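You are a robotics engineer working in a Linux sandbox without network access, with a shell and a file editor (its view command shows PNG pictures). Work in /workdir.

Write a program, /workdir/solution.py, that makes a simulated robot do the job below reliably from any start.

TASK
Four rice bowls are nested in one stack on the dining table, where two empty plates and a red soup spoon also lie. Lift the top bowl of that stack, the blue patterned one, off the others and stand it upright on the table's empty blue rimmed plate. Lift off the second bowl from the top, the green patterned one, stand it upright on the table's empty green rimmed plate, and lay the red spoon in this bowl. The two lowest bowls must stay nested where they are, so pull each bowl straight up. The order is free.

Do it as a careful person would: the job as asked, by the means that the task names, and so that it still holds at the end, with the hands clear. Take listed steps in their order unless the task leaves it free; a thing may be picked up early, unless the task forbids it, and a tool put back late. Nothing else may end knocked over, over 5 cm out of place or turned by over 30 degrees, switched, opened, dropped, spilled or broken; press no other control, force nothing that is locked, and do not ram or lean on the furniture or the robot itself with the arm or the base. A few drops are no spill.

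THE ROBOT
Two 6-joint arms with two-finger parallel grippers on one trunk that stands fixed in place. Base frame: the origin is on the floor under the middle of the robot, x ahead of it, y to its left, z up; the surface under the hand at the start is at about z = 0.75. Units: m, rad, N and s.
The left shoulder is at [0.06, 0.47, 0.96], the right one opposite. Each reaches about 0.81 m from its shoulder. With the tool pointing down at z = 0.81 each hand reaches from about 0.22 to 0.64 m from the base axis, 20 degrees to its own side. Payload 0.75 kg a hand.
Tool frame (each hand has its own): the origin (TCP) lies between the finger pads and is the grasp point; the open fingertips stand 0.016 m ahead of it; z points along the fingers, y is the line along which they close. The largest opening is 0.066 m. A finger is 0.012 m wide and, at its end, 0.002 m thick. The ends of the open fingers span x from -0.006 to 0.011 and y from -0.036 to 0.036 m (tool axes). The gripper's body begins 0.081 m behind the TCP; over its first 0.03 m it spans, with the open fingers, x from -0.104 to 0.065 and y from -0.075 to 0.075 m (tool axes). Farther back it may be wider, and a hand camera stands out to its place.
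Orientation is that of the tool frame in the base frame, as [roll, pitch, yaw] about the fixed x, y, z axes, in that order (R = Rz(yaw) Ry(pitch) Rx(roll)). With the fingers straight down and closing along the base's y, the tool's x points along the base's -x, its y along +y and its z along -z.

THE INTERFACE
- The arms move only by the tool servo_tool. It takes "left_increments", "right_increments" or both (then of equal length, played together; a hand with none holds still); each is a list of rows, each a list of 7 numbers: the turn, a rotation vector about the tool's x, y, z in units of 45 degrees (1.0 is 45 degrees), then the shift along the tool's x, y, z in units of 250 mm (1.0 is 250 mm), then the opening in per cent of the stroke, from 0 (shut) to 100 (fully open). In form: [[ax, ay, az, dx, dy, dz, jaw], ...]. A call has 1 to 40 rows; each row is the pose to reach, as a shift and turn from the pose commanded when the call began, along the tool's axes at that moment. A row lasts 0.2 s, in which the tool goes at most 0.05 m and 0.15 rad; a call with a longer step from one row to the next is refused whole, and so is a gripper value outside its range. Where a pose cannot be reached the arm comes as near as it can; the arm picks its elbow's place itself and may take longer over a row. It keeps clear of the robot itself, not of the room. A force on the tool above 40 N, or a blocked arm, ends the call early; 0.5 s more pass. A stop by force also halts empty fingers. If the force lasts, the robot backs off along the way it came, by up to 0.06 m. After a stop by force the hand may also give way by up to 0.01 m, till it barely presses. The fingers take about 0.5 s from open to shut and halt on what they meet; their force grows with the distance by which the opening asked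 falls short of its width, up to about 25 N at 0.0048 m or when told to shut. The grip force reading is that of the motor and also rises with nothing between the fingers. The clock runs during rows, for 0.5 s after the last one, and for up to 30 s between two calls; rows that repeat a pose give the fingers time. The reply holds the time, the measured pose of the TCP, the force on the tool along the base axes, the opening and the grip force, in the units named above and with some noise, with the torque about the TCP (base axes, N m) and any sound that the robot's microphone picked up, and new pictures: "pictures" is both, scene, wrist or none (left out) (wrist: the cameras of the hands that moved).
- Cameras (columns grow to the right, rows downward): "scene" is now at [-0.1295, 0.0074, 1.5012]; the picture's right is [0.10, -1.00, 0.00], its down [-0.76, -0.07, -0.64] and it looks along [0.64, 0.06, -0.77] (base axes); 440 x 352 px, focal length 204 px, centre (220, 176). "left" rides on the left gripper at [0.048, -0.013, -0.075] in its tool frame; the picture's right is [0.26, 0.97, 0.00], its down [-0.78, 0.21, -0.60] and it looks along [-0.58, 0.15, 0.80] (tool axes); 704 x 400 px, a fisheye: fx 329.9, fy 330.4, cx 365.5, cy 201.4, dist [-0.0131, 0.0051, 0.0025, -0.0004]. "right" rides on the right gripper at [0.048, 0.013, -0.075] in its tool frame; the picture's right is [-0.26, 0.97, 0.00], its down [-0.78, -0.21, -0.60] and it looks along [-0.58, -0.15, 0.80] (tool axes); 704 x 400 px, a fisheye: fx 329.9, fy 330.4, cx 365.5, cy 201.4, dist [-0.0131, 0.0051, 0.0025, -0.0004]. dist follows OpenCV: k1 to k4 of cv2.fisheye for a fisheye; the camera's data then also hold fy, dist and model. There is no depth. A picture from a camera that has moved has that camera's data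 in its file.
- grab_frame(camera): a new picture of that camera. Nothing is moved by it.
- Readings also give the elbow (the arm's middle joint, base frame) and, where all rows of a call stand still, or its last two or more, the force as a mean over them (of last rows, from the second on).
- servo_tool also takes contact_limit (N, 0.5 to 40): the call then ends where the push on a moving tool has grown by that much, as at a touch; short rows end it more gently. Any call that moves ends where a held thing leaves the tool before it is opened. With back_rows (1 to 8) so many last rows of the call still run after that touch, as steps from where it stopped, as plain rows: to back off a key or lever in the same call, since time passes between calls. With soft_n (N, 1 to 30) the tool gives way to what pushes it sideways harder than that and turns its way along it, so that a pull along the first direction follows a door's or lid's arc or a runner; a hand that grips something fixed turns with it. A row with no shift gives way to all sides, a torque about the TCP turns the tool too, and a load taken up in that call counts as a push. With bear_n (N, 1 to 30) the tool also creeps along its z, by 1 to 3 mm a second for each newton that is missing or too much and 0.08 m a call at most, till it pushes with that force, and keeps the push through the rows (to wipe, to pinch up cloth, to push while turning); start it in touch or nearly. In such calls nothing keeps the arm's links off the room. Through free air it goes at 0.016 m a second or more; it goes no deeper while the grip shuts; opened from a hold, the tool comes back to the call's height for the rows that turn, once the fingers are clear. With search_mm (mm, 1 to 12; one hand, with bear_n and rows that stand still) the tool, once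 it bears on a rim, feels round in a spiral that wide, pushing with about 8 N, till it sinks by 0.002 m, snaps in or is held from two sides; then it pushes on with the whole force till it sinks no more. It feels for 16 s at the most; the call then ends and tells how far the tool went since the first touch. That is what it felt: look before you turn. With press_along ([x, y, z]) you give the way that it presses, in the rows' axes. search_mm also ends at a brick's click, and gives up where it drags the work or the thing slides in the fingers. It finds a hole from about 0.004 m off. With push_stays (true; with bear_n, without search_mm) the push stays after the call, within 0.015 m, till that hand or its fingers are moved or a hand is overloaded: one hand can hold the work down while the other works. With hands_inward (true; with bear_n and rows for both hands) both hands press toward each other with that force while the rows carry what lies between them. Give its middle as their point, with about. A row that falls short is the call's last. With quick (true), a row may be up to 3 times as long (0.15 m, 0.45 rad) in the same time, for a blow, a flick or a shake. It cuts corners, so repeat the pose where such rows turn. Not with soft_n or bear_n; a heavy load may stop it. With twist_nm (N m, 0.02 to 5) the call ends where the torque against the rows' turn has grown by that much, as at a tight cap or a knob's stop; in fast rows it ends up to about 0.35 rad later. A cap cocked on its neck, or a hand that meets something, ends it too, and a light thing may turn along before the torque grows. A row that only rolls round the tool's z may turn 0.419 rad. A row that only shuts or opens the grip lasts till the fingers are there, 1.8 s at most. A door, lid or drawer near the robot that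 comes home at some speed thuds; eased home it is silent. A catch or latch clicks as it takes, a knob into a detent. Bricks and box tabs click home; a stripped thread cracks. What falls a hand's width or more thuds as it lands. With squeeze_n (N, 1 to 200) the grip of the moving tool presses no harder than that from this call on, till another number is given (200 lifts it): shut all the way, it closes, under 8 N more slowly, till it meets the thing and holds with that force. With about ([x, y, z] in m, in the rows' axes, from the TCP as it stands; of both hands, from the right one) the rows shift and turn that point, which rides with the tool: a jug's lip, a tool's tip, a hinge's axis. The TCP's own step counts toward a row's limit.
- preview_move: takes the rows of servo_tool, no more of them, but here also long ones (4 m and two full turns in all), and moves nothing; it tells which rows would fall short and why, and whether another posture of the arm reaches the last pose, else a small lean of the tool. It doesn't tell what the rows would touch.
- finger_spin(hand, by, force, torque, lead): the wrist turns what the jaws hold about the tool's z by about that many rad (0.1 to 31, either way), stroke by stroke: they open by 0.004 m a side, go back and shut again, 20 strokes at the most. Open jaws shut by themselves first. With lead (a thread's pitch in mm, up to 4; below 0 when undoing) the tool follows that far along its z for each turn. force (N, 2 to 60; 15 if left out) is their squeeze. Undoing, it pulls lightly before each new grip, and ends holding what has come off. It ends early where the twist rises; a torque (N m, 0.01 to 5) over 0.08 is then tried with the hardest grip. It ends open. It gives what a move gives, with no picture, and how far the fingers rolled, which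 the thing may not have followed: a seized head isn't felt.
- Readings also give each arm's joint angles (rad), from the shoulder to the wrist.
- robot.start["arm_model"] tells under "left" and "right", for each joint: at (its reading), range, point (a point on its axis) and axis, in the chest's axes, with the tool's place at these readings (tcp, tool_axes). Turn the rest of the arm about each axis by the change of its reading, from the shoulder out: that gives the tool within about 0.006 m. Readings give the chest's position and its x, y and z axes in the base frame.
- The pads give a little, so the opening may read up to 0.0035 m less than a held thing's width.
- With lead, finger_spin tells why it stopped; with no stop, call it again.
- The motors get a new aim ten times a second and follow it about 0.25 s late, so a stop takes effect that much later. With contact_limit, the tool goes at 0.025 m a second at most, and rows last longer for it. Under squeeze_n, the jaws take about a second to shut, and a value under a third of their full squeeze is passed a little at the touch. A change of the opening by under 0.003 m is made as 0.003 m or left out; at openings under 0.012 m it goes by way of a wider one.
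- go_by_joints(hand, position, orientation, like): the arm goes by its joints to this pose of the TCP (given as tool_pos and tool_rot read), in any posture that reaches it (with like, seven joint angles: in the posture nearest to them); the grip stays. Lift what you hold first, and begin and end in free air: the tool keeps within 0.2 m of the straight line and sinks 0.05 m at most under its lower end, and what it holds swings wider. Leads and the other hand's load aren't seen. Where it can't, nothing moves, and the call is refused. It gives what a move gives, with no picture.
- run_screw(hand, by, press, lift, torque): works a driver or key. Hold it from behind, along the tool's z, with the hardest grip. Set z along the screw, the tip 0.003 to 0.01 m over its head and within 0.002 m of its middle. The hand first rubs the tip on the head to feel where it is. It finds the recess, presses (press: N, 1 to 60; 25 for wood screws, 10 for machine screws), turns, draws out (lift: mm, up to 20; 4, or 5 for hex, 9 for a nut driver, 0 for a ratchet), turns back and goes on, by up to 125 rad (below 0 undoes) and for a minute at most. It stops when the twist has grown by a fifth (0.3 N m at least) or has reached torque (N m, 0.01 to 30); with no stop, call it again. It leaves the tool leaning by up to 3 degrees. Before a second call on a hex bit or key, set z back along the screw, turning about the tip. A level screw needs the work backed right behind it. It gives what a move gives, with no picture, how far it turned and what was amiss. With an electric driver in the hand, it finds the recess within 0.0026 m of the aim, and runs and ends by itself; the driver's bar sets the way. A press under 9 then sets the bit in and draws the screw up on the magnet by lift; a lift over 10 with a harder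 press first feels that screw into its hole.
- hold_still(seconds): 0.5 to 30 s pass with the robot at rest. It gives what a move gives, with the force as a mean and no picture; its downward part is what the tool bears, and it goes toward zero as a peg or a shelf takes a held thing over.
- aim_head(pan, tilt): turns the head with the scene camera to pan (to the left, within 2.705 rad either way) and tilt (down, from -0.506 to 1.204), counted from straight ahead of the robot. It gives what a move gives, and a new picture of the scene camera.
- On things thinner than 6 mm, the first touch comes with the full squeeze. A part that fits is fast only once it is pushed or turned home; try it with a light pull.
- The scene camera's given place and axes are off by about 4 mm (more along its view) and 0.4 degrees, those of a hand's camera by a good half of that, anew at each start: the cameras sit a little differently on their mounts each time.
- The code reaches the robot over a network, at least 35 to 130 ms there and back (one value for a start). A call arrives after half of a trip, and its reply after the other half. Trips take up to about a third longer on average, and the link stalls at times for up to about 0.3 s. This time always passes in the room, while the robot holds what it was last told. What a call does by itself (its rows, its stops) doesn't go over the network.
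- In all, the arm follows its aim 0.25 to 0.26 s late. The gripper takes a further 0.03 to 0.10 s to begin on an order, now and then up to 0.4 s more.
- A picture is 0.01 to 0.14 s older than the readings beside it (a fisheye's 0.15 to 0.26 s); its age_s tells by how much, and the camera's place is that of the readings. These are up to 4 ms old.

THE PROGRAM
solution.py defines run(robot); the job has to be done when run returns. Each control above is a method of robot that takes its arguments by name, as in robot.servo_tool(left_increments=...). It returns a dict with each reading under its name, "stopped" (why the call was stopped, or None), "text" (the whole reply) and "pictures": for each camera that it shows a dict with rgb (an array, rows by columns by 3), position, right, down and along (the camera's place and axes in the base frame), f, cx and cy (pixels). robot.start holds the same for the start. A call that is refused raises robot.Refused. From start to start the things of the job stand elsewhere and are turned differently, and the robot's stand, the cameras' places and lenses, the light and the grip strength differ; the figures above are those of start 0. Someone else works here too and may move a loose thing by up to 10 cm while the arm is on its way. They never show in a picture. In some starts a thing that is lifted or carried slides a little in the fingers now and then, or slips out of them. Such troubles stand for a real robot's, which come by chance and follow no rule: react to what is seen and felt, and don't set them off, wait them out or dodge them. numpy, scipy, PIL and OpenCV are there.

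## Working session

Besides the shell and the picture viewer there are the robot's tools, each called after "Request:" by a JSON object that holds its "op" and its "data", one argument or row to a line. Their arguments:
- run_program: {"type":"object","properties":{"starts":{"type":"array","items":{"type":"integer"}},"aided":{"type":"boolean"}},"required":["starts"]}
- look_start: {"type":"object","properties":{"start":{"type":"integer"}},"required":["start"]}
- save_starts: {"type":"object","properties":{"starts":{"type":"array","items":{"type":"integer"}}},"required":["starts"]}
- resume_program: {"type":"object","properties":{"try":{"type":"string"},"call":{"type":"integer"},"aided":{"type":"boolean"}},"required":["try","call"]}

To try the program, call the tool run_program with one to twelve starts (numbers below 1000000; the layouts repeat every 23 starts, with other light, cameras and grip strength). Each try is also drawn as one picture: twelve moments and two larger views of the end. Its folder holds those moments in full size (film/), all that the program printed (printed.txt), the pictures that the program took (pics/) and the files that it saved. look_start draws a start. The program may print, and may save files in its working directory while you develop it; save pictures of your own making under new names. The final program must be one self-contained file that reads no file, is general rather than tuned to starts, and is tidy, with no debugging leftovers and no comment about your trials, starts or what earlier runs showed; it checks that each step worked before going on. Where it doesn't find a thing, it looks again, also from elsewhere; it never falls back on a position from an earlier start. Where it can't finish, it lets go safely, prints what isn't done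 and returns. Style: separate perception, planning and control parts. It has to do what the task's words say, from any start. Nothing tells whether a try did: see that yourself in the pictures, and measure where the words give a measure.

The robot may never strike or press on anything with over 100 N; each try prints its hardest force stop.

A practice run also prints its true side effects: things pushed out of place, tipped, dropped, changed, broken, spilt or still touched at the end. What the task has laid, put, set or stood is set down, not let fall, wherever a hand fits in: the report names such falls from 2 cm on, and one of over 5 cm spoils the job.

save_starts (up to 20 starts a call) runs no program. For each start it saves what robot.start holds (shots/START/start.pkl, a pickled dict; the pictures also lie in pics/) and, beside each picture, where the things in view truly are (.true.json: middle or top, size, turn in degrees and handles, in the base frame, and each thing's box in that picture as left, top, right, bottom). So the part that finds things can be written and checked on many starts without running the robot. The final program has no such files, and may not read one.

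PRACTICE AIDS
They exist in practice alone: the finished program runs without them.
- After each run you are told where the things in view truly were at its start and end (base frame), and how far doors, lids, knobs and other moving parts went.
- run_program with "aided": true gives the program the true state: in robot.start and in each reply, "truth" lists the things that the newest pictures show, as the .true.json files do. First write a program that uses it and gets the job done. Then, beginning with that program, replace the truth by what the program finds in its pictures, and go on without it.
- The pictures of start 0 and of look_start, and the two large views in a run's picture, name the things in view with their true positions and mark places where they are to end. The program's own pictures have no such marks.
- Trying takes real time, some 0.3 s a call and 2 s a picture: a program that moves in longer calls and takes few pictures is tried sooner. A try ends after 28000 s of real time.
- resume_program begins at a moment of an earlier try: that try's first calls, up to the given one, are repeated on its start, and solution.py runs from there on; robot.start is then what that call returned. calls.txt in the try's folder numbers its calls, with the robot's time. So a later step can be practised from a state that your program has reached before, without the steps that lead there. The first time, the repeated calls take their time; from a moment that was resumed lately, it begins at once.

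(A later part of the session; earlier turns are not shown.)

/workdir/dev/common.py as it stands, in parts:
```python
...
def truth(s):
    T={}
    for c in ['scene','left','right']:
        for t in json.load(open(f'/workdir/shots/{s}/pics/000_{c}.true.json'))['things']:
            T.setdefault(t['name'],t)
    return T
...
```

```bash
cd /workdir; cat src/p4.py src/p5.py
```

```text
# ======================================================================================
# Perception: the spoon
# ======================================================================================

class Spoon:
    """The red spoon. Its frame lies on the table under its middle, with x toward the handle's end."""

    HEAD = np.array([-0.032, 0.0, 0.011])  # the middle of the head's rim
    HEAD_SIZE = np.array([0.0212, 0.0148, 0.0])
    HANDLE = np.array([[-0.010, 0.0, 0.011], [0.052, 0.0, 0.025]])
    HANDLE_WIDTH = 0.0094

    def __init__(self, pose=None):
        self.pose = pose

    @classmethod
    def lying(cls, x, y, yaw):
        return Pose([x, y, TABLE_Z], turn(yaw * UP))

    @classmethod
    def probes(cls, margin):
        """Points this far inside and outside the edges of the head and of the handle."""
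        ring, across = circle(1.0, 0.0, 28), np.array([0.0, 1.0, 0.0])
        along = np.linspace(*cls.HANDLE, 16)
        inset = max(cls.HANDLE_WIDTH / 2 - margin, 0.0) * across
        outset = (cls.HANDLE_WIDTH / 2 + margin) * across
        beyond = cls.HANDLE[1] + np.outer(np.linspace(-0.003, 0.003, 4), across) + [margin, 0.0, 0.0]
        return (cls.HEAD + ring * (cls.HEAD_SIZE - margin),
                cls.HEAD + ring[3:-2] * (cls.HEAD_SIZE + margin),
                np.vstack([along[:-1] + inset, along[:-1] - inset]),
                np.vstack([along[2:] + outset, along[2:] - outset, beyond]))


def redness(shot):
    """From 0 for wood and china to 1 for bright red; dark red counts for little."""
    red, green, blue = np.moveaxis(shot.rgb.astype(np.float32), 2, 0)
    hue = np.clip(((red - 2 * green + blue) / (red + 20) - 0.12) / 0.25, 0, 1)
    wood = (red - blue > 50) & (hue == 0)
    level = np.median(red[wood]) if wood.any() else 180.0
    return hue * np.clip((red / level - 0.4) / 0.35, 0, 1)


def red_shares(shot, red, pose, probes, screens):
    """For each set of probes: the mean redness of those in view, and the share that is in view."""
    points = pose.to_outer(np.vstack(probes))
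    pixels = shot.project(points)
    free = shot.sees(pixels)
    for screen in screens:
        free &= ~screen.covers(shot.camera.p, points, 0.001)
    firsts = np.cumsum([0] + [len(part) for part in probes])
    seen = np.add.reduceat(free.astype(float), firsts[:-1])
    return np.add.reduceat(sample(red, pixels) * free, firsts[:-1]) / (seen + 1), seen / np.diff(firsts)


def red_spots(shot, red, count):
    """Places on the table where something red is as large as the spoon's head."""
    cell = 0.003
    grid = table_grid(cell, 0.04, TABLE_Z + Spoon.HEAD[2])
    flat = sample(red, shot.project(grid))
    score = cv2.GaussianBlur(flat, (0, 0), 0.007 / cell) - cv2.GaussianBlur(flat, (0, 0), 0.02 / cell)
    peaks = (score == cv2.dilate(score, np.ones((9, 9)))) & (score > 0.1)
    return grid[peaks][np.argsort(-score[peaks])[:count]]


def fit_spoon(shot, red, spot, screens):
    """The spoon's pose with its head near this spot, and how well it fits, from 0 to 1."""
    pixel = np.linalg.norm(spot - shot.camera.p) / shot.lens.focal[0]
    margin = max(0.003, 1.2 * pixel)
    soft, probes = cv2.GaussianBlur(red, (0, 0), 0.4 * margin / pixel), Spoon.probes(margin)

    def pose_of(x):
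        head, yaw = spot[:2] + 0.01 * x[:2], 0.2 * x[2]
        return Spoon.lying(*(head - Spoon.HEAD[0] * heading(yaw)[:2]), yaw)

    def misfit(x):
        (head, round_head, handle, round_handle), _ = red_shares(shot, soft, pose_of(x), probes, screens)
        return round_head + round_handle - head - handle

    x = min((np.array([0.0, 0.0, yaw]) for yaw in np.arange(0, 2 * np.pi / 0.2, 0.6)), key=misfit)
    options = {"initial_simplex": np.vstack([x, x + 0.4 * np.eye(3)]), "xatol": 0.03, "fatol": 0.005}
    pose = pose_of(minimize(misfit, x, method="Nelder-Mead", options=options).x)
    shares, in_view = red_shares(shot, red, pose, Spoon.probes(margin + 0.004), screens)
    return pose, (shares[::2].min() - 2 * shares[1::2].max()) * (in_view.min() > 0.5)


def find_spoon(shot, screens):
    """The pose of the spoon on the table, or None; the screens are dishes that may hide parts of it."""
    red = redness(shot)
    fits = [fit_spoon(shot, red, spot, screens) for spot in red_spots(shot, red, 6)]
    pose, quality = max(fits, key=lambda fit: fit[1], default=(None, 0.0))
    find_spoon.last = quality  #D
    return pose if quality > 0.5 else None


def red_area_in(shot, bowl):
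    """How much red is seen through the bowl's mouth, in square metres of that mouth."""
    cell = 0.002
    offsets = np.mgrid[-0.05:0.05:cell, -0.05:0.05:cell].reshape(2, -1).T
    offsets = offsets[np.linalg.norm(offsets, axis=1) < 0.05]
    pixels = shot.project(bowl.top + np.pad(offsets, ((0, 0), (0, 1))))
    return float(np.sum(sample(redness(shot), pixels) > 0.3)) * cell ** 2


# ======================================================================================
# Planning: views
# ======================================================================================

TRAVEL_Z = 0.95


def park_pose(arm):
    return Pose([0.30, 0.35 * arm.sign, 1.03], np.diag([-1.0, 1.0, -1.0]))


def toward_shoulder(arm, point):
    return heading(bearing(arm.kinematics.shoulder - point))


def viewing_pose(arm, point, pitch, distance, rise):
    """A pose short of this point whose camera faces it from the side of the arm's shoulder."""
    outward = toward_shoulder(arm, point)
    z = -np.cos(pitch) * UP - np.sin(pitch) * outward
    x = np.cos(pitch) * outward - np.sin(pitch) * UP
    return Pose(point + distance * outward + rise * UP, np.column_stack([x, np.cross(z, x), z]))


def top_view(arm, dish):
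    return viewing_pose(arm, dish.top, 0.0, 0.03, 0.0)


def slanting_view(arm, dish):
    """The pose from which a bowl's far rim stands out against the table, not against its plate."""
    return viewing_pose(arm, dish.top, 0.0, 0.08, 0.0)


def side_view(arm, stack):
    """The pose from which the camera sees the bands under the stack's rims."""
    return viewing_pose(arm, stack.top, 0.38, 0.10, -0.03)


# ======================================================================================
# Planning: bowls
# ======================================================================================

PINCH_BEARING = np.radians(112.5)  # each hand pinches on its own side, a little toward the robot
PINCH_LEAN = 0.29  # the fingers lie along the bowl's sloping wall
PINCH_DEPTH = 0.006  # of the fingertips under the rim; the next rim is BOWL_PITCH under it
PINCH_RADIUS = 0.0532
RIM_OPENING = 0.034


def rim_pinch(arm, bowl, side, depth=PINCH_DEPTH):
    """The pose that pinches the top bowl's wall at this bearing from its middle."""
    axis = bowl.pose.R[:, 2]
    outward = unit(heading(side) - axis * (heading(side) @ axis))
    z = -np.cos(PINCH_LEAN) * axis - np.sin(PINCH_LEAN) * outward
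    y = (np.cos(PINCH_LEAN) * outward - np.sin(PINCH_LEAN) * axis) * arm.sign
    rim = bowl.top + PINCH_RADIUS * outward
    return Pose(rim + (depth - FINGER_TIP) * z, np.column_stack([np.cross(y, z), y, z]))


def seat_on(dish):
    """Where the foot of a bowl rests on this plate or in this bowl."""
    rise = len(dish.rims) * BOWL_PITCH if dish.body else PLATE_FLOOR
    return dish.pose.p + rise * UP


def setting_pose(arm, bowl, base, side):
    """The pose in which the held bowl stands upright on the base, with the hand at this bearing."""
    yaw = side - bearing(bowl.pose.to_inner([0.0, 0.0, FINGER_TIP]))
    return Pose(seat_on(base), turn(yaw * UP)) @ bowl.pose.inverse()


def low_path(start, end, dishes, margin):
    """Poses of a bowl from over start to over end, as low as the dishes on the way allow."""
    twist, path = start.twist_to(end), []
    count = int(max(np.linalg.norm(twist[:2]), np.linalg.norm(twist[3:]) / 3.5) / 0.02) + 2
    for part in np.linspace(0, 1, count):
        pose = start.nudged(part * twist)
        floor = max(dish.summit - max(level_distance(pose.p, dish.top) - dish.radius - 0.035, 0.0)
                    for dish in dishes)
        pose.p[2] = max(floor, TABLE_Z + PLATE_HEIGHT) + margin
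        path.append(pose)
    return path


# ======================================================================================
# Planning: the spoon
# ======================================================================================

SPOON_OPENING = 0.028
SPOON_GRIP = np.array([0.002, 0.0, 0.0135])  # on the handle, a little behind the head
SPOON_HEEL = np.array([-0.044, 0.0, 0.0])  # the front of the head's flat underside


def box_points(xs, ys, z):
    return np.array([[x, y, z] for x in xs for y in ys])


# The underside of the hand in the tool frame: the rail, the two brackets and the fingers' roots.
HAND_BODY = np.vstack([box_points((-0.022, 0.022), np.linspace(-0.075, 0.075, 7), -0.081),
                       box_points((0.04, 0.065), (-0.025, 0.0, 0.025), -0.068),
                       box_points((-0.06, -0.08, -0.104), (-0.035, 0.0, 0.035), -0.1),
                       box_points((-0.02, 0.02), (-0.045, 0.045), -0.05)])
FINGERS = np.vstack([box_points((-0.016, 0.016), (-0.031, 0.031), -0.02),
                     box_points((0.0, 0.009), (-0.016, 0.016), FINGER_TIP)])


def clearance(points, dishes):
    """How far these points stay from the dishes."""
    gaps = [np.inf]
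    for dish in dishes:
        radii, heights = np.array(sorted(dish.rims + dish.body, key=lambda ring: ring[1])).T
        local = dish.pose.to_inner(points)
        beside = np.hypot(local[:, 0], local[:, 1]) - np.interp(local[:, 2] + 0.01, heights, radii)
        gaps.append(np.maximum(beside, local[:, 2] - heights[-1]).min())
    return min(gaps)


def backed_off(hand, distance):
    return hand.shifted(-distance * hand.R[:, 2])


def spoon_grasps(arm, spoon, dishes):
    """Clear poses of the hand on the spoon's handle, each with a cost and the spoon's pose in the hand.

    A hand that closes a little askew turns the spoon into line. What stands beyond the spoon is
    not measured, so the hand is kept on the near side of it as far as that can be done.
    """
    grip = spoon.to_outer(SPOON_GRIP)
    outward = bearing(toward_shoulder(arm, grip))
    for lean, swing, askew, flip in itertools.product(np.arange(0.1, 0.75, 0.1), (-0.6, -0.3, 0.0, 0.3, 0.6),
                                                      (-0.5, -0.25, 0.0, 0.25, 0.5), (1, -1)):
        along = heading(bearing(spoon.R[:, 0]) + askew)
        z = -np.cos(lean) * UP - np.sin(lean) * heading(outward + swing)
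        y = flip * unit(np.cross(z, along))
        x = np.cross(y, z)
        depth = (grip[2] - TABLE_Z - 0.002 - 0.008 * abs(y[2]) - 0.004 * abs(x[2])) / np.cos(lean)
        hand = Pose(grip + (depth - FINGER_TIP) * z - 0.004 * x, np.column_stack([x, y, z]))
        points = np.vstack([HAND_BODY, FINGERS])
        gap = min(clearance(backed_off(hand, back).to_outer(points), dishes) for back in (0.0, 0.03))
        if gap > 0.003:
            ahead = hand.to_outer(HAND_BODY)[:, 0].max() - grip[0]
            facing = np.arccos(np.clip(unit(x * [1, 1, 0]) @ heading(outward), -1, 1))
            cost = (lean ** 2 + 3 * y[2] ** 2 + 2 * askew ** 2 + 0.1 * facing ** 2
                    + 25 * max(ahead - 0.035, 0.0) + 100 * max(0.013 - gap, 0.0))
            aligned = turn(askew * UP) @ spoon.R
            yield cost, hand, hand.inverse() @ Pose(grip - aligned @ SPOON_GRIP, aligned)


def spoon_layings(arm, start, held, bowl, dishes):
    """Clear poses that hold the spoon just over its rest in the bowl, with their costs."""
    for yaw, dip in itertools.product(np.arange(0, 2 * np.pi, np.pi / 12), (0.38, 0.2)):
        R = turn(yaw * UP) @ turn([0.0, -dip, 0.0])
        heel = bowl.top - 0.014 * heading(yaw) + (0.084 * (0.38 - dip) - 0.042) * UP
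        hand = Pose(heel - R @ SPOON_HEEL, R) @ held.inverse()
        if clearance(hand.to_outer(HAND_BODY), dishes) > 0.01:
            swing = np.linalg.norm(start.twist_to(hand)[3:])
            away = max(hand.R[:, 2] @ toward_shoulder(arm, bowl.top), 0.0)
            yield 0.15 * swing ** 2 + 3 * (0.38 - dip) + 2 * away, hand


def cheapest(options, feasible):
    return next((option for option in sorted(options, key=lambda option: option[0]) if feasible(option)), None)


def plan_laying(arm, start, held, bowl, dishes):
    """The best pose that lays the spoon in the bowl, or None."""
    best = cheapest(spoon_layings(arm, start, held, bowl, dishes), lambda option: arm.reaches(option[1]))


def plan_spoon_grasp(arm, spoon, bowl, dishes):
    """The best grasp from which this arm can lay the spoon in the bowl, or None."""
    def feasible(option):
        _, hand, held = option
        return (arm.reaches(hand) and arm.reaches(backed_off(hand, 0.1))
                and plan_laying(arm, hand, held, bowl, dishes) is not None)

    return cheapest(spoon_grasps(arm, spoon, dishes), feasible)
```

```bash
cd /workdir; cat src/p6.py src/p7.py
```

```text
# ======================================================================================
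# Control: one arm
# ======================================================================================

class Failure(Exception):
    """A step cannot be done."""


class Slip(Failure):
    """The held thing has left the fingers."""


class Blocked(Failure):
    """The hand has met something on its way."""


class Arm:
    """An arm that is commanded in true poses, making up for its friction and its reading errors."""

    PLAY = np.array([2.0, 18.0, 9.0, 3.0, 5.0, 3.0]) * 1e-3  # how far each joint trails its aim
    EMPTY = 0.001  # shut jaws that are no wider than this hold nothing

    def __init__(self, robot, side):
        self.robot, self.side = robot, side
        self.sign = 1 if side == "left" else -1
        self.kinematics = Kinematics(robot.start, side)
        self.offset = np.zeros(6)  # true joint angles less the read ones
        self.doubt = np.diag(np.radians([1.0, 1.0, 1.2, 2.0, 2.0, 2.5]) ** 2)
        self.lead = np.zeros(6)
        self.jaw = MAX_OPENING
        self.load = None  # the held thing, with its pose in the tool frame
        self.oriented = False
        self._read(robot.start)
        self.aim = self.joints
        self.told_seat = self.reading.inverse() @ told_camera(robot.start["pictures"][side])
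        self.seat = self.told_seat  # the camera's pose in the tool frame

    @property
    def pose(self):
        return self.kinematics.forward(self.joints + self.offset)

    def _read(self, reply):
        self.joints = np.array(reply[self.side + "_joint angles"])[self.kinematics.moving]
        self.opening = reply[self.side + "_opening"]
        rotation = Rotation.from_euler("xyz", reply[self.side + "_tool_rot"]).as_matrix()
        self._read_tool(Pose(reply[self.side + "_tool_pos"], rotation))

    def _read_tool(self, tool):
        self.reading = tool
        joints = self.kinematics.inverse(tool, self.joints)
        self.joints = self.joints if joints is None else joints

    # ---- camera ----

    def _picture(self):
        """A new picture; its camera's told place is also the newest reading of the arm."""
        picture = self.robot.grab_frame(camera=self.side)["pictures"][self.side]
        self._read_tool(told_camera(picture) @ self.told_seat.inverse())
        return picture

    def calibrate_camera(self, picture=None):
        """Finds the camera's seat from the open fingers; tells how well their outline fitted."""
        picture = picture or self._picture()
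        self.seat, quality = locate_hand_camera(picture, self.told_seat, self.opening)
        return quality

    def shot(self):
        picture = self._picture()
        return Shot(picture, self.pose @ self.seat).hide_robot()

    def camera_at(self, error):
        offset = self.offset + np.linalg.cholesky(self.doubt) @ error
        return self.kinematics.forward(self.joints + offset) @ self.seat

    def learn(self, sighting):
        root = np.linalg.cholesky(self.doubt)
        self.offset = self.offset + root @ sighting.camera_error
        self.doubt = root @ sighting.camera_doubt @ root.T
        self.oriented = True

    def _forget(self, degrees):
        """The reading errors change with posture and load."""
        self.doubt = self.doubt + np.eye(6) * np.radians(degrees) ** 2

    # ---- motion ----

    def reaches(self, goal):
        """Whether the pose is well within reach, in the posture that the arm works in."""
        goal = goal.shifted(-0.008 * toward_shoulder(self, goal.p))
        base = -bearing(goal.p - self.kinematics.shoulder)
        roll = base + bearing(-goal.R[:, 0])
        joints = self.kinematics.inverse(goal, [base, 0.5, 1.6, 0.0, 1.0, roll])
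        return joints is not None and joints[4] > 0.25 and abs(joints[5]) < 2.8

    def trace(self, goals, step=0.024):
        """True joint angles along straight lines through the goals, or None if they are out of reach."""
        path, pose = [self.joints + self.offset], self.pose
        for goal in goals:
            twist = pose.twist_to(goal)
            length = max(np.linalg.norm(twist[:3]), np.linalg.norm(twist[3:]) / 3.5)
            for part in np.linspace(0, 1, int(length / step) + 2)[1:]:
                path.append(self.kinematics.inverse(pose.nudged(part * twist), path[-1]))
                if path[-1] is None:
                    return None
            pose = goal

    def move(self, *goals, step=0.024, jaw=None, steady=False):
        """Goes along straight lines through the goals, by this step in each row.

        A joint that turns back is led by its play. With steady, the leads stay as they are, which
        is more exact for going on in the same direction.
        """
        path = self.trace(goals, step)
        if path is None:
            raise Failure(f"the {self.side} arm cannot reach {np.round(goals[-1].p, 2)}")
        sag = self.aim - self.joints - self.lead
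        lead, aims = self.lead, [self.aim]
        for joints, change in zip(path[1:], np.diff(path, axis=0)):
            if not steady:
                lead = np.clip(lead + 10 * change, -self.PLAY, self.PLAY)
            aim = joints - self.offset + sag + lead
            aims += list(np.linspace(aims[-1], aim, self._rows_between(aims[-1], aim) + 1)[1:])
        self.jaw = self.jaw if jaw is None else jaw
        before = self.joints
        stopped = self._play(aims[1:] + aims[-1:])
        self._forget(0.1 + 0.6 * np.abs(self.joints - before).max())
        sliding = ((self.joints - before) * np.sign(lead) > 0.002) & (np.abs(lead) >= self.PLAY)
        remaining = np.clip(self.aim - sag - self.joints, -self.PLAY, self.PLAY)
        self.lead = remaining if stopped else np.where(sliding, lead, remaining)
        self._check(stopped)

    def _rows_between(self, aim, following):
        twist = self.kinematics.forward(aim).twist_to(self.kinematics.forward(following))
        return int(max(np.linalg.norm(twist[:3]) / 0.04, np.linalg.norm(twist[3:]) / 0.12)) + 1

    def _play(self, aims, **options):
        """Sends the aims as rows; returns why they were cut short, if they were."""
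        for first in range(0, len(aims), 40):
            origin, rows = self.kinematics.forward(self.aim).inverse(), []
            for aim in aims[first:first + 40]:
                change = origin @ self.kinematics.forward(aim)
                row = [*rotvec_of(change.R) / (np.pi / 4), *change.p / 0.25, 100 * self.jaw / MAX_OPENING]
                rows.append([float(value) for value in row])
                self.aim = aim
            reply = self.robot.servo_tool(**{self.side + "_increments": rows}, **options)
            self._read(reply)
            if reply["stopped"]:
                self.aim = self.joints
                return reply["stopped"]
        return None

    def _check(self, stopped):
        if self.load is not None and self.opening < self.EMPTY:
            self.load = None
            raise Slip(f"the thing slipped from the {self.side} hand")
        if stopped:
            raise Blocked(f"the {self.side} arm was stopped: {stopped}")

    def rise(self, z, step=0.024):
        """Straight up to this height, or as far toward it as the arm reaches."""
        for height in np.arange(z - self.pose.p[2], 0.003, -0.01):
            goal = self.pose.shifted(height * UP)
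            if self.trace([goal], step) is not None:
                return self.move(goal, step=step)

    def set_jaw(self, opening):
        self.jaw = opening
        self._check(self._play([self.aim] * 3))

    def take(self, load):
        self.load = load
        self._forget(0.4)

    def release(self, opening):
        self.load = None
        self.set_jaw(opening)
        self._forget(0.4)


# ======================================================================================
# Control: looking, taking and setting down
# ======================================================================================

ONE_WALL = 0.0045  # jaws that stay wider than this may hold two bowls' walls


class Workplace:
    """The robot at the table: what it knows of the things, and the skills that handle them."""

    def __init__(self, robot):
        self.robot = robot
        self.left, self.right = Arm(robot, "left"), Arm(robot, "right")
        self.dishes, self.spoon = [], Spoon()

    def other(self, arm):
        return self.left if arm is self.right else self.right

    # ---- looking ----

    def prepare(self):
        """Takes both hands out of the head's view and calibrates their cameras."""
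        for arm in (self.left, self.right):
            quality = arm.calibrate_camera(self.robot.start["pictures"][arm.side])
            self.park(arm)
            if quality < 0.75:
                arm.calibrate_camera()

    def park(self, arm):
        if level_distance(arm.pose.p, park_pose(arm).p) > 0.03:
            arm.rise(TRAVEL_Z)
            arm.move(park_pose(arm))

    def scene_shots(self):
        """Pictures from the head, each with another aim."""
        for pan, tilt in ((0.0, 0.9), (0.25, 1.05), (-0.25, 0.8)):
            yield Shot(self.robot.aim_head(pan=pan, tilt=tilt)["pictures"]["scene"]).hide_robot()

    def look(self, arm, wanted, may_hide=False):
        """Corrects the arm's errors and the things' places by a new picture of the hand's camera.

        Returns that picture if it shows the wanted thing, or, with may_hide, could not have shown it.
        """
        shot = arm.shot()
        screens = [arm.load.at(arm.pose @ arm.load.pose)] if isinstance(arm.load, Dish) else []
        reaches = NEAR_REACHES if arm.oriented else WIDE_REACHES
        seen = follow_dishes(shot, self.dishes, arm.camera_at, reaches, screens)
        before = arm.pose  #D
        if any(map(seen.shows, self.dishes)):
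            arm.learn(seen)
            shot.camera = arm.pose @ arm.seat
        if wanted is self.spoon:
            found = self.see_spoon(shot)
        else:
            found = seen.vouches(wanted) or (may_hide and not seen.misses(wanted))
        note('look', arm.side, d=before.twist_to(arm.pose), sup=[(seen.support[d], seen.expected[d]) for d in self.dishes], pos=[d.top for d in self.dishes], offset=arm.offset, ok=found, shot=(shot.camera.p, shot.camera.R), hand=(arm.pose.p, arm.pose.R), dishes=[(d.pose.p, d.pose.R, d.rims) for d in self.dishes + screens])  #D
        return shot if found else None

    def see_spoon(self, shot):
        pose = find_spoon(shot, [dish for dish in self.dishes if dish.body])
        self.spoon.pose = pose or self.spoon.pose
        note('spoon', q=round(find_spoon.last, 2), p=pose.p if pose else 0, yaw=round(np.degrees(bearing(pose.R[:, 0]))) if pose else 0)  #D
        return pose is not None

    def search(self, arm, dish):
        """Looks for a dish that is not where it was: from higher up, then from the head."""
        note('search')  #D
        arm.rise(TRAVEL_Z + 0.03)
        if self.look(arm, dish):
            return
        for shot in self.scene_shots():
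            if follow_dishes(shot, self.dishes, lambda _: shot.camera, SCENE_REACHES).vouches(dish):
                return
            self.park(arm)
        raise Failure("a dish is no longer to be seen")

    def approach(self, arm, dish, goal, heights, jaw=None, may_hide=False):
        """Comes down over goal(), which follows the dish, and looks from each of these heights.

        Begins anew from the top wherever the dish turns out to be elsewhere. Returns the last picture.
        """
        self.park(self.other(arm))
        for _ in range(5):
            for stage, height in enumerate(heights):
                arm.move(goal().shifted(height * UP), step=0.024 if stage == 0 else 0.012, jaw=jaw)
                shot = self.look(arm, dish, may_hide or stage > 0)
                if not shot:
                    self.search(arm, dish)
                    break
                if level_distance(arm.pose.p, goal().p) > (0.03 if stage == 0 else 0.01):
                    arm.rise(goal().p[2] + heights[0])
                    break
            else:
                return shot
        raise Failure("the hand does not get over the dish")

    # ---- bowls ----

    def pinch_rim(self, arm, stack):
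        """Shuts the fingers on the wall of the top bowl, and of that one alone; returns their bearing."""
        def goal():
            return rim_pinch(arm, stack, side, depth)

        side, depth = PINCH_BEARING * arm.sign, PINCH_DEPTH
        for attempt in range(7):
            self.approach(arm, stack, goal, (0.09, 0.04, 0.016), jaw=RIM_OPENING)
            arm.move(goal().shifted(0.004 * UP), step=0.004, steady=True)
            if not self.look(arm, stack):
                continue
            arm.move(goal(), step=0.002, steady=True)
            error = arm.pose.p - goal().p
            note('pinch', err=error)  #D
            if -0.0015 < error[2] < 0.002 and np.linalg.norm(error[:2]) < 0.004:
                arm.set_jaw(0.012)
                arm.set_jaw(0.0)
                note('shut', err=arm.pose.p - goal().p, opening=arm.opening)  #D
                if arm.EMPTY < arm.opening < ONE_WALL:
                    return side
                depth += 0.001 if arm.opening < arm.EMPTY else -0.0007
                side += 0.3 * arm.sign * (attempt % 2)
                arm.set_jaw(RIM_OPENING)
            arm.rise(arm.pose.p[2] + 0.03, step=0.012)
        raise Failure("the fingers do not get hold of one bowl's rim")

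    def lift_bowl(self, arm, stack):
        """Takes the top bowl and begins to pull it straight up; returns the fingers' bearing."""
        side = self.pinch_rim(arm, stack)
        pose = stack.pose @ Pose((len(stack.rims) - 1) * BOWL_PITCH * UP)
        arm.take(Dish.bowls((0, 0)).at(arm.pose.inverse() @ pose))
        stack.recount(-1)
        if not stack.rims:
            self.dishes.remove(stack)
        arm.move(arm.pose.shifted(0.02 * UP), step=0.004)
        return side

    def set_bowl(self, arm, base, side):
        """Carries the held bowl low to this plate or bowl and lets go of it there."""
        def goal():
            return setting_pose(arm, arm.load, base, side)

        for _ in range(5):
            held = arm.load.pose
            path = [pose @ held.inverse() for pose in low_path(arm.pose @ held, goal() @ held, self.dishes, 0.014)]
            arm.move(path[0], *path)
            if not self.look(arm, base):
                self.search(arm, base)
            elif level_distance(arm.pose.p, goal().p) < 0.015:
                break
        else:
            raise Failure("the bowl does not get over its place")
        arm.move(goal().shifted(0.012 * UP), step=0.012)
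        arm.move(goal().shifted(-0.001 * UP), step=0.003, steady=True)
        note('set', err=arm.pose.p - goal().p)  #D
        arm.shot()  #D
        arm.release(0.012)
        arm.set_jaw(RIM_OPENING)
        arm.rise(arm.pose.p[2] + 0.05, step=0.012)

    def move_bowl(self, arm, stack, base):
        try:
            self.set_bowl(arm, base, self.lift_bowl(arm, stack))
        except Slip:
            survey(self, arm)  #D
            raise
        if base.body:
            bowls = base
            bowls.recount(+1)
        else:
            bowls = Dish.bowls(base.pose.p, 1, seat_on(base)[2])
            bowls.under = base
            self.dishes.append(bowls)
        self.approach(arm, bowls, lambda: slanting_view(arm, bowls), (0.09,))
        return bowls

    # ---- the spoon ----

    def search_spoon(self, first):
        """Looks for the spoon over each dish with the nearer hand, and then with the head."""
        arms = (first, self.other(first))
        for arm, dish in itertools.product(arms, self.dishes):
            goal = top_view(arm, dish).shifted((TRAVEL_Z - dish.top[2]) * UP)
            if not dish.body and arm.reaches(goal):
                self.park(self.other(arm))
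                arm.rise(TRAVEL_Z - 0.04)
                arm.move(goal, jaw=MAX_OPENING)
                if self.look(arm, self.spoon):
                    return
        for arm in arms:
            self.park(arm)
        if not any(map(self.see_spoon, self.scene_shots())):
            raise Failure("the red spoon is not to be seen")

    def take_spoon(self, arm, hand, held):
        """Takes the spoon by this planned grasp; tells whether it was still there and is held."""
        planned = self.spoon.pose
        grasp = planned.inverse() @ hand
        self.park(self.other(arm))
        arm.rise(TRAVEL_Z - 0.04)
        for distance, jaw in ((0.14, 0.05), (0.07, 0.05), (0.03, 0.05)):
            arm.move(backed_off(self.spoon.pose @ grasp, distance), step=0.024 if distance > 0.1 else 0.014, jaw=jaw)
            found = self.look(arm, self.spoon)
            change = planned.twist_to(self.spoon.pose)
            if not found or np.linalg.norm(change[:3]) > (0.02 if distance > 0.1 else 0.012) or abs(change[5]) > 0.25:
                arm.move(backed_off(arm.pose, 0.14 - distance))
                return False
            planned = self.spoon.pose if distance > 0.1 else planned
        hand = self.spoon.pose @ grasp
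        arm.move(backed_off(hand, 0.012), step=0.005, jaw=SPOON_OPENING, steady=True)
        arm.move(hand, step=0.004, steady=True)
        note('spoon at', err=hand.to_inner(arm.pose.p))  #D
        arm.set_jaw(0.016)
        arm.set_jaw(0.0)
        note('spoon shut', err=hand.to_inner(arm.pose.p), opening=arm.opening)  #D
        if arm.opening > 0.0015:
            arm.take(Spoon(held))
        else:
            arm.set_jaw(SPOON_OPENING)
        arm.move(backed_off(arm.pose, 0.03), step=0.008)
        arm.move(backed_off(hand, 0.1))
        return arm.load is not None

    def lay_spoon(self, arm, bowl):
        """Brings the held spoon head down into the bowl and lets go of it just over its rest."""
        hand = plan_laying(arm, arm.pose, arm.load.pose, bowl, self.dishes)
        if hand is None:
            raise Failure("the spoon cannot be brought to the bowl")
        offset = hand.p - bowl.top
        self.approach(arm, bowl, lambda: Pose(bowl.top + offset, hand.R), (0.07, 0.035), may_hide=True)
        hand = Pose(bowl.top + offset, hand.R)
        arm.move(hand, step=0.006, steady=True)
        note('lay', err=arm.pose.p - hand.p)  #D
        arm.shot()  #D
        arm.release(0.022)
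        arm.move(backed_off(hand, 0.03), step=0.01)
        arm.rise(bowl.top[2] + 0.08)

    def holds_spoon(self, arm, bowl):
        shot = self.approach(arm, bowl, lambda: slanting_view(arm, bowl), (0.12,), jaw=MAX_OPENING)
        note('red area', area=round(red_area_in(shot, bowl) * 1e6))  #D
        return red_area_in(shot, bowl) > 0.0003
```

```bash
cd /workdir; cat src/p8.py dev/rec.py dev/common.py dev/pic.py dev/show.py dev/sp.py
```

```text
# ======================================================================================
# The job
# ======================================================================================

class Job:
    def __init__(self, robot):
        self.place = Workplace(robot)
        self.stack, self.plates, self.bowls = None, {}, {}
        self.to_do = ["the blue bowl on the blue rimmed plate",
                      "the green bowl on the green rimmed plate",
                      "the red spoon in the green bowl"]

    def arm_for(self, dish):
        return self.place.left if dish.top[1] > self.stack.top[1] else self.place.right

    def find_dishes(self):
        """Finds the stack, and returns the plates round it, the nearest first."""
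        for shot in self.place.scene_shots():
            stacks = find_dishes(shot, Dish.bowls((0, 0), BOWL_COUNT))
            plates = find_dishes(shot, Dish.plate((0, 0)), stacks[:1])
            if stacks:
                plates = [plate for plate in plates if level_distance(plate.top, stacks[0].top) < 0.36]
                if len(plates) >= 2:
                    self.stack = stacks[0]
                    self.place.dishes = [self.stack] + plates
                    return plates
        raise Failure("the stack and the two plates are not to be seen")

    def read_plates(self, plates):
        """Tells the plates apart by the colour of their rims."""
        for plate in sorted(plates, key=lambda plate: -plate.top[1]):
            arm, others = self.arm_for(plate), [dish for dish in self.place.dishes if dish is not plate]
            for height in (0.15, 0.12):
                shot = self.place.approach(arm, plate, lambda: top_view(arm, plate), (height,))
                colour = plate_colour(shot, plate, others)
                note('plate', colour)  #D
                if colour:
                    self.plates[colour] = plate
                    break
        if len(self.plates) < 2:
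            raise Failure("there is no blue rimmed and green rimmed plate to be seen")

    def read_stack(self):
        """The bowls' colours from the top down, read from the side."""
        first = self.arm_for(self.plates["blue"])
        for arm in (first, self.place.other(first)):
            self.place.approach(arm, self.stack, lambda: side_view(arm, self.stack), (0.11,))
            arm.move(side_view(arm, self.stack), step=0.012)
            shot = arm.shot()
            colours = band_colours(shot, self.stack)
            note('bands', colours, shot=(shot.camera.p, shot.camera.R), top=self.stack.top)  #D
            arm.rise(self.stack.top[2] + 0.08)
            if None not in colours and colours.count("blue") == colours.count("green") == 1:
                return colours
        raise Failure("the bowls' colours cannot be told")

    def serve(self, colour):
        """Stands the stack's top bowl on the plate of this colour."""
        plate = self.plates[colour]
        self.bowls[colour] = self.place.move_bowl(self.arm_for(plate), self.stack, plate)
        self.to_do.pop(0)

    def spoon_plan(self, arms, bowl):
        """The best of these arms' grasps for bringing the spoon to the bowl, or None."""
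        place = self.place
        plans = [(plan_spoon_grasp(arm, place.spoon.pose, bowl, place.dishes), arm) for arm in arms]
        return min(((*plan, arm) for plan, arm in plans if plan), key=lambda plan: plan[0], default=None)

    def put_spoon(self, bowl, first):
        """Lays the spoon in this bowl."""
        place = self.place
        for attempt in range(6):
            if attempt or place.spoon.pose is None:
                place.search_spoon(first)
            plan = self.spoon_plan((first, place.other(first)), bowl)
            if plan is None:
                raise Failure("no hand reaches both the spoon and the green bowl")
            _, hand, held, arm = plan
            note('plan', arm.side, cost=round(plan[0], 2))  #D
            try:
                if not place.take_spoon(arm, hand, held):
                    continue
                place.lay_spoon(arm, bowl)
            except Slip:
                arm.rise(bowl.top[2] + 0.08)
            if place.holds_spoon(arm, bowl):
                return
        raise Failure("the spoon does not get into the green bowl")

    def do(self):
        place = self.place
        place.prepare()
        self.read_plates(self.find_dishes())
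        colours = self.read_stack()
        order = "from the top the bowls are " + ", ".join(colours)
        if colours[0] != "blue":
            raise Failure(order + ": the blue one is not on top")
        self.serve("blue")
        holder, server = self.arm_for(self.plates["blue"]), self.arm_for(self.plates["green"])
        covered = colours[1] != "green"
        if covered:
            if colours[2] != "green" or not MAY_LIFT_COVERING_BOWL:
                raise Failure(order + ": the green one is among the two lowest, which must stay nested")
            place.move_bowl(holder, self.stack, self.bowls["blue"])
        place.search_spoon(server)
        plan = self.spoon_plan((server, holder), self.stack)
        early = plan is not None and (plan[3] is not server or plan[0] > 1.2)
        if early:
            self.put_spoon(self.stack, plan[3])
        self.serve("green")
        if not (early and place.holds_spoon(server, self.bowls["green"])):
            self.put_spoon(self.bowls["green"], server)
        if covered:
            place.move_bowl(holder, self.bowls["blue"], self.stack)

    def withdraw(self):
        for arm in (self.place.left, self.place.right):
            self.place.park(arm)


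def run(robot):
    job = Job(robot)
    try:
        job.do()
    except Failure as failure:
        print(f"Stopped: {failure}.")
    job.withdraw()


# ---- development recorder (not part of the final program) ----
import pickle as _pickle, traceback as _tb
_LOG = []
def note(*a, **k):
    _LOG.append(('note', a, k))
class _Rec:
    def __init__(s, robot):
        s._r = robot; s.start = robot.start; s.Refused = robot.Refused; _LOG.append(('start', {}, s._pack(robot.start)))
    def _pack(s, r):
        r = dict(r); r['pictures'] = {k: {**v, 'rgb': cv2.imencode('.png', np.asarray(v['rgb']))[1]} for k, v in (r.get('pictures') or {}).items()}
        return r
    def __getattr__(s, name):
        def call(**k):
            try: r = getattr(s._r, name)(**k)
            except s.Refused as e:
                _LOG.append((name, k, {'refused': str(e)})); raise
            _LOG.append((name, k, s._pack(r))); return r
        return call
def survey(W, arm):
    """dev: pictures of a fallen bowl from several places"""
    at = arm.pose.p - 0.05 * heading(PINCH_BEARING * arm.sign); at[2] = 0.80
    arm.set_jaw(MAX_OPENING); arm.rise(0.93)
    for swing, dist, rise in ((0, .04, .16), (0, .11, .12), (-.9, .09, .12), (.9, .09, .12)):
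        V = viewing_pose(arm, at, 0.0, dist, rise); Q = turn(swing * UP); V = Pose(at + Q @ (V.p - at), Q @ V.R)
        try: arm.move(V)
        except Failure: continue
        s = arm.shot(); note('survey', arm.side, shot=(s.camera.p, s.camera.R), joints=arm.joints, offset=arm.offset, doubt=arm.doubt, seat=(arm.seat.p, arm.seat.R), at=at, dishes=[(d.pose.p, d.pose.R, d.rims) for d in W.dishes])
    W.park(arm); next(W.scene_shots())
_run = run
def run(robot):
    try: _run(_Rec(robot))
    except Exception: print(_tb.format_exc()[-900:])
    finally: _pickle.dump(_LOG, open('log.pkl', 'wb'))
import pickle, json, numpy as np, cv2
def load(s):
    return pickle.load(open(f'/workdir/shots/{s}/start.pkl','rb'))
def truth(s):
    T={}
    for c in ['scene','left','right']:
        for t in json.load(open(f'/workdir/shots/{s}/pics/000_{c}.true.json'))['things']:
            T.setdefault(t['name'],t)
    return T
def log(run):
    return pickle.load(open(f'/workdir/runs/{run}/log.pkl','rb'))
def sheet(ims,cols,name='v.png',scale=1.0,labels=None):
    ims=[np.ascontiguousarray(i) for i in ims]
    if scale!=1: ims=[cv2.resize(i,None,fx=scale,fy=scale,interpolation=cv2.INTER_AREA if scale<1 else cv2.INTER_CUBIC) for i in ims]
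    H=max(i.shape[0] for i in ims); W=max(i.shape[1] for i in ims)
    ims=[cv2.copyMakeBorder(i,0,H-i.shape[0],0,W-i.shape[1],0) for i in ims]
    if labels:
        for i,l in zip(ims,labels): cv2.putText(i,str(l),(4,14),0,0.5,(0,0,0),3); cv2.putText(i,str(l),(4,14),0,0.5,(255,255,0),1)
    while len(ims)%cols: ims.append(np.zeros_like(ims[0]))
    M=np.vstack([np.hstack(ims[i:i+cols]) for i in range(0,len(ims),cols)])
    cv2.imwrite('/workdir/dev/'+name,M[...,::-1])
import glob
def rlog(run):
    p=glob.glob(f'/workdir/runs/{run}*/log.pkl')[0] if '_' not in run else '/workdir/runs/%s_start%s/log.pkl'%tuple(run.replace('start','').split('_'))
    L=pickle.load(open(p,'rb'))
    for n,k,r in L:
        if n!='note':
            for v in r.get('pictures',{}).values(): v['rgb']=cv2.imdecode(v['rgb'],1)
    return L
np.set_printoptions(precision=1,suppress=True,linewidth=180)
def src(*n):
    import __main__
    exec(''.join(open(f'/workdir/src/p{i}.py').read() for i in n),__main__.__dict__)
from common import *
import sys
src(0,1,2,3)
def frame(L,i):
    """picture at or before log index i, with the fitted dishes of the following look note"""
    j=i
    while L[j][0]=='note' or not L[j][2].get('pictures'): j-=1
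    pic=list(L[j][2]['pictures'].values())[0]; im=pic['rgb'].copy()
    if L[i][0]=='note' and 'dishes' in L[i][2]:
        r=L[i][2]; shot=Shot(pic,Pose(*r['shot']))
        for p,R,rims in r['dishes']:
            for q in shot.project(Pose(p,R).to_outer(circle(*rims[-1],40))): cv2.circle(im,tuple(int(v) for v in np.clip(np.round(q*8),-9e4,9e4)),10,(255,0,255),-1,cv2.LINE_AA,3)
    return im
if __name__=='__main__':
    ims=[];lab=[]
    for a in sys.argv[3:]:
        run,idx=a.split(':'); L=rlog(run)
        for i in idx.split(','): ims.append(frame(L,int(i))); lab.append(run+':'+i)
    sheet(ims,int(sys.argv[1]),scale=float(sys.argv[2]),labels=lab)
from common import *
import sys
def show(run,lo=0,hi=9999,only=None):
    L=rlog(run)
    for i,(n,k,r) in enumerate(L):
        if not lo<=i<=hi: continue
        if n=='note' and (not only or k[0] in only):
            if k[0]=='look': s=f"d {r['d'][:3]*1e3} {np.degrees(r['d'][3:])} {r['sup']} {'' if r['ok'] else 'LOST'}"
            elif k[0]=='held': s=f"d {r['d'][:3]*1e3} {np.degrees(r['d'][3:])} {r['sup']} tilt {np.degrees(r['tilt']):.1f}"
            else: s=' '.join(f'{a} {np.round(np.array(b)*1e3,1) if a in ("err","opening","p") else b}' for a,b in r.items() if a not in('shot','top'))
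            print(i,*k,' '.join(s.split()))
        elif n!='note' and r.get('stopped'): print(i,n,'t %.1f'%r['time'],'STOP',r['stopped'])
if __name__=='__main__': show(sys.argv[1],*map(int,sys.argv[2:4]))
from common import *
import sys
for run in sys.argv[1:]:
    L=rlog(run); print(run); tr=None
    for i,(n,k,r) in enumerate(L):
        if n!='note':
            for t in r.get('truth') or []:
                if t['name'].startswith('melamine'):
                    s=(t['centre'],t['yaw'],t.get('tilt'))
                    if s!=tr: print('  ',i,'t%.0f'%r['time'],'TRUE',*s); tr=s
            if r.get('stopped'): print('  ',i,'STOP',r['stopped'][:70])
        elif k[0] in('spoon','plan','spoon at','spoon shut','lay','red area'):
            print('  ',i,*k,' '.join(' '.join(f'{a} {np.round(np.array(b)*1e3,1) if a in ("err","opening","p") else b}' for a,b in r.items()).split()))
```

```bash
cd /workdir/dev; python3 - <<'E'
from common import *
for s in (0,7,21):
    T=truth(s)
    print(s,[(k,v.get('centre') or v.get('middle'),v.get('top')) for k,v in T.items() if 'bowl' in k or 'plate' in k or 'spoon' in k])
E
python3 sp.py 023_7 023_9 | head -90; python3 pic.py 2 1.0 023_7:114,135 023_9:130,141
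```

```text
0 [('blue flower rice bowl', [0.42, 0.01, 0.81], None), ('blue rimmed side plate', [0.415, -0.155, 0.761], None), ('green flower rice bowl', [0.42, 0.01, 0.789], None), ('green rimmed side plate', [0.415, 0.18, 0.761], None), ('melamine soup spoon', [0.571, 0.14, 0.763], None), ('red blessing rice bowl', [0.42, 0.01, 0.8], None), ('brown blessing rice bowl', [0.42, 0.01, 0.779], None), ('china soup spoon', [0.428, -0.26, 0.763], None)]
7 [('blue flower rice bowl', [0.42, 0.01, 0.81], None), ('blue rimmed side plate', [0.415, -0.155, 0.761], None), ('green flower rice bowl', [0.42, 0.01, 0.789], None), ('green rimmed side plate', [0.407, 0.175, 0.761], None), ('melamine soup spoon', [0.559, -0.027, 0.763], None), ('red blessing rice bowl', [0.42, 0.01, 0.8], None), ('brown blessing rice bowl', [0.42, 0.01, 0.779], None), ('china soup spoon', [0.428, -0.26, 0.763], None)]
21 [('blue flower rice bowl', [0.42, 0.01, 0.81], None), ('blue rimmed side plate', [0.415, -0.155, 0.761], None), ('green flower rice bowl', [0.42, 0.01, 0.789], None), ('green rimmed side plate', [0.415, 0.18, 0.761], None), ('melamine soup spoon', [0.57, 0.126, 0.763], None), ('red blessing rice bowl', [0.42, 0.01, 0.8], None), ('brown blessing rice bowl', [0.42, 0.01, 0.779], None), ('china soup spoon', [0.428, -0.26, 0.763], None)]
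023_7
   0 t0 TRUE [0.559, -0.027, 0.763] -103.0 0
   87 spoon q 0.93 p [549.6 -8.2 750. ] yaw -103
   89 plan right cost 0.86
   94 spoon q 0.97 p [552.9 -15.2 750. ] yaw -103
   96 t103 TRUE [0.581, 0.036, 0.763] -104.0 0
   98 spoon q 0.93 p [571.1 41.9 750. ] yaw -102
   104 spoon q 0.97 p [571. 41.2 750. ] yaw -101
   106 plan left cost 0.96
   110 spoon q 0.9 p [580.4 36.4 750. ] yaw -107
   114 spoon q 0.0 p 0.0 yaw 0
   121 spoon q 0.96 p [568.9 40.7 750. ] yaw -100
   123 plan left cost 0.95
   127 spoon q 0.94 p [580.2 39.2 750. ] yaw -107
   131 spoon q 0.54 p [578.7 29. 750. ] yaw -105
   135 spoon q 0.2 p 0.0 yaw 0
   142 spoon q 0.95 p [568.2 40.3 750. ] yaw -100
   144 plan left cost 0.93
   148 spoon q 0.94 p [580.3 39.7 750. ] yaw -107
   152 spoon q 0.0 p 0.0 yaw 0
   159 spoon q 0.96 p [569. 41. 750.] yaw -99
   161 plan left cost 0.91
   166 spoon q 0.79 p [582.2 38.6 750. ] yaw -106
   170 spoon q 0.0 p 0.0 yaw 0
   177 spoon q 0.96 p [567.1 41.1 750. ] yaw -99
   179 plan left cost 0.9
   183 spoon q 0.84 p [583.3 39. 750. ] yaw -107
   187 spoon q 0.5 p 0.0 yaw 0
023_9
   0 t0 TRUE [0.534, 0.048, 0.763] -114.0 0
   102 spoon q 0.21 p 0.0 yaw 0
   108 spoon q 0.97 p [534. 43.7 750. ] yaw -115
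   110 plan left cost 1.56
   115 spoon q 0.55 p [533.2 43.1 750. ] yaw -116
   117 t122 TRUE [0.569, 0.09, 0.763] -112.0 0
   119 spoon q 0.0 p 0.0 yaw 0
   125 spoon q 0.96 p [564.2 80.8 750. ] yaw -114
   127 plan left cost 0.8
   130 spoon q 0.0 p 0.0 yaw 0
   136 spoon q 0.95 p [566.1 84.4 750. ] yaw -113
   138 plan left cost 0.81
   141 spoon q 0.0 p 0.0 yaw 0
   147 spoon q 0.92 p [566.6 85.6 750. ] yaw -113
   149 plan left cost 0.81
   152 spoon q 0.0 p 0.0 yaw 0
   158 spoon q 0.95 p [566.8 85.9 750. ] yaw -113
   160 plan left cost 0.81
   163 spoon q 0.0 p 0.0 yaw 0
   169 spoon q 0.89 p [567.3 86.1 750. ] yaw -112
   171 plan left cost 0.82
   174 spoon q 0.0 p 0.0 yaw 0
```

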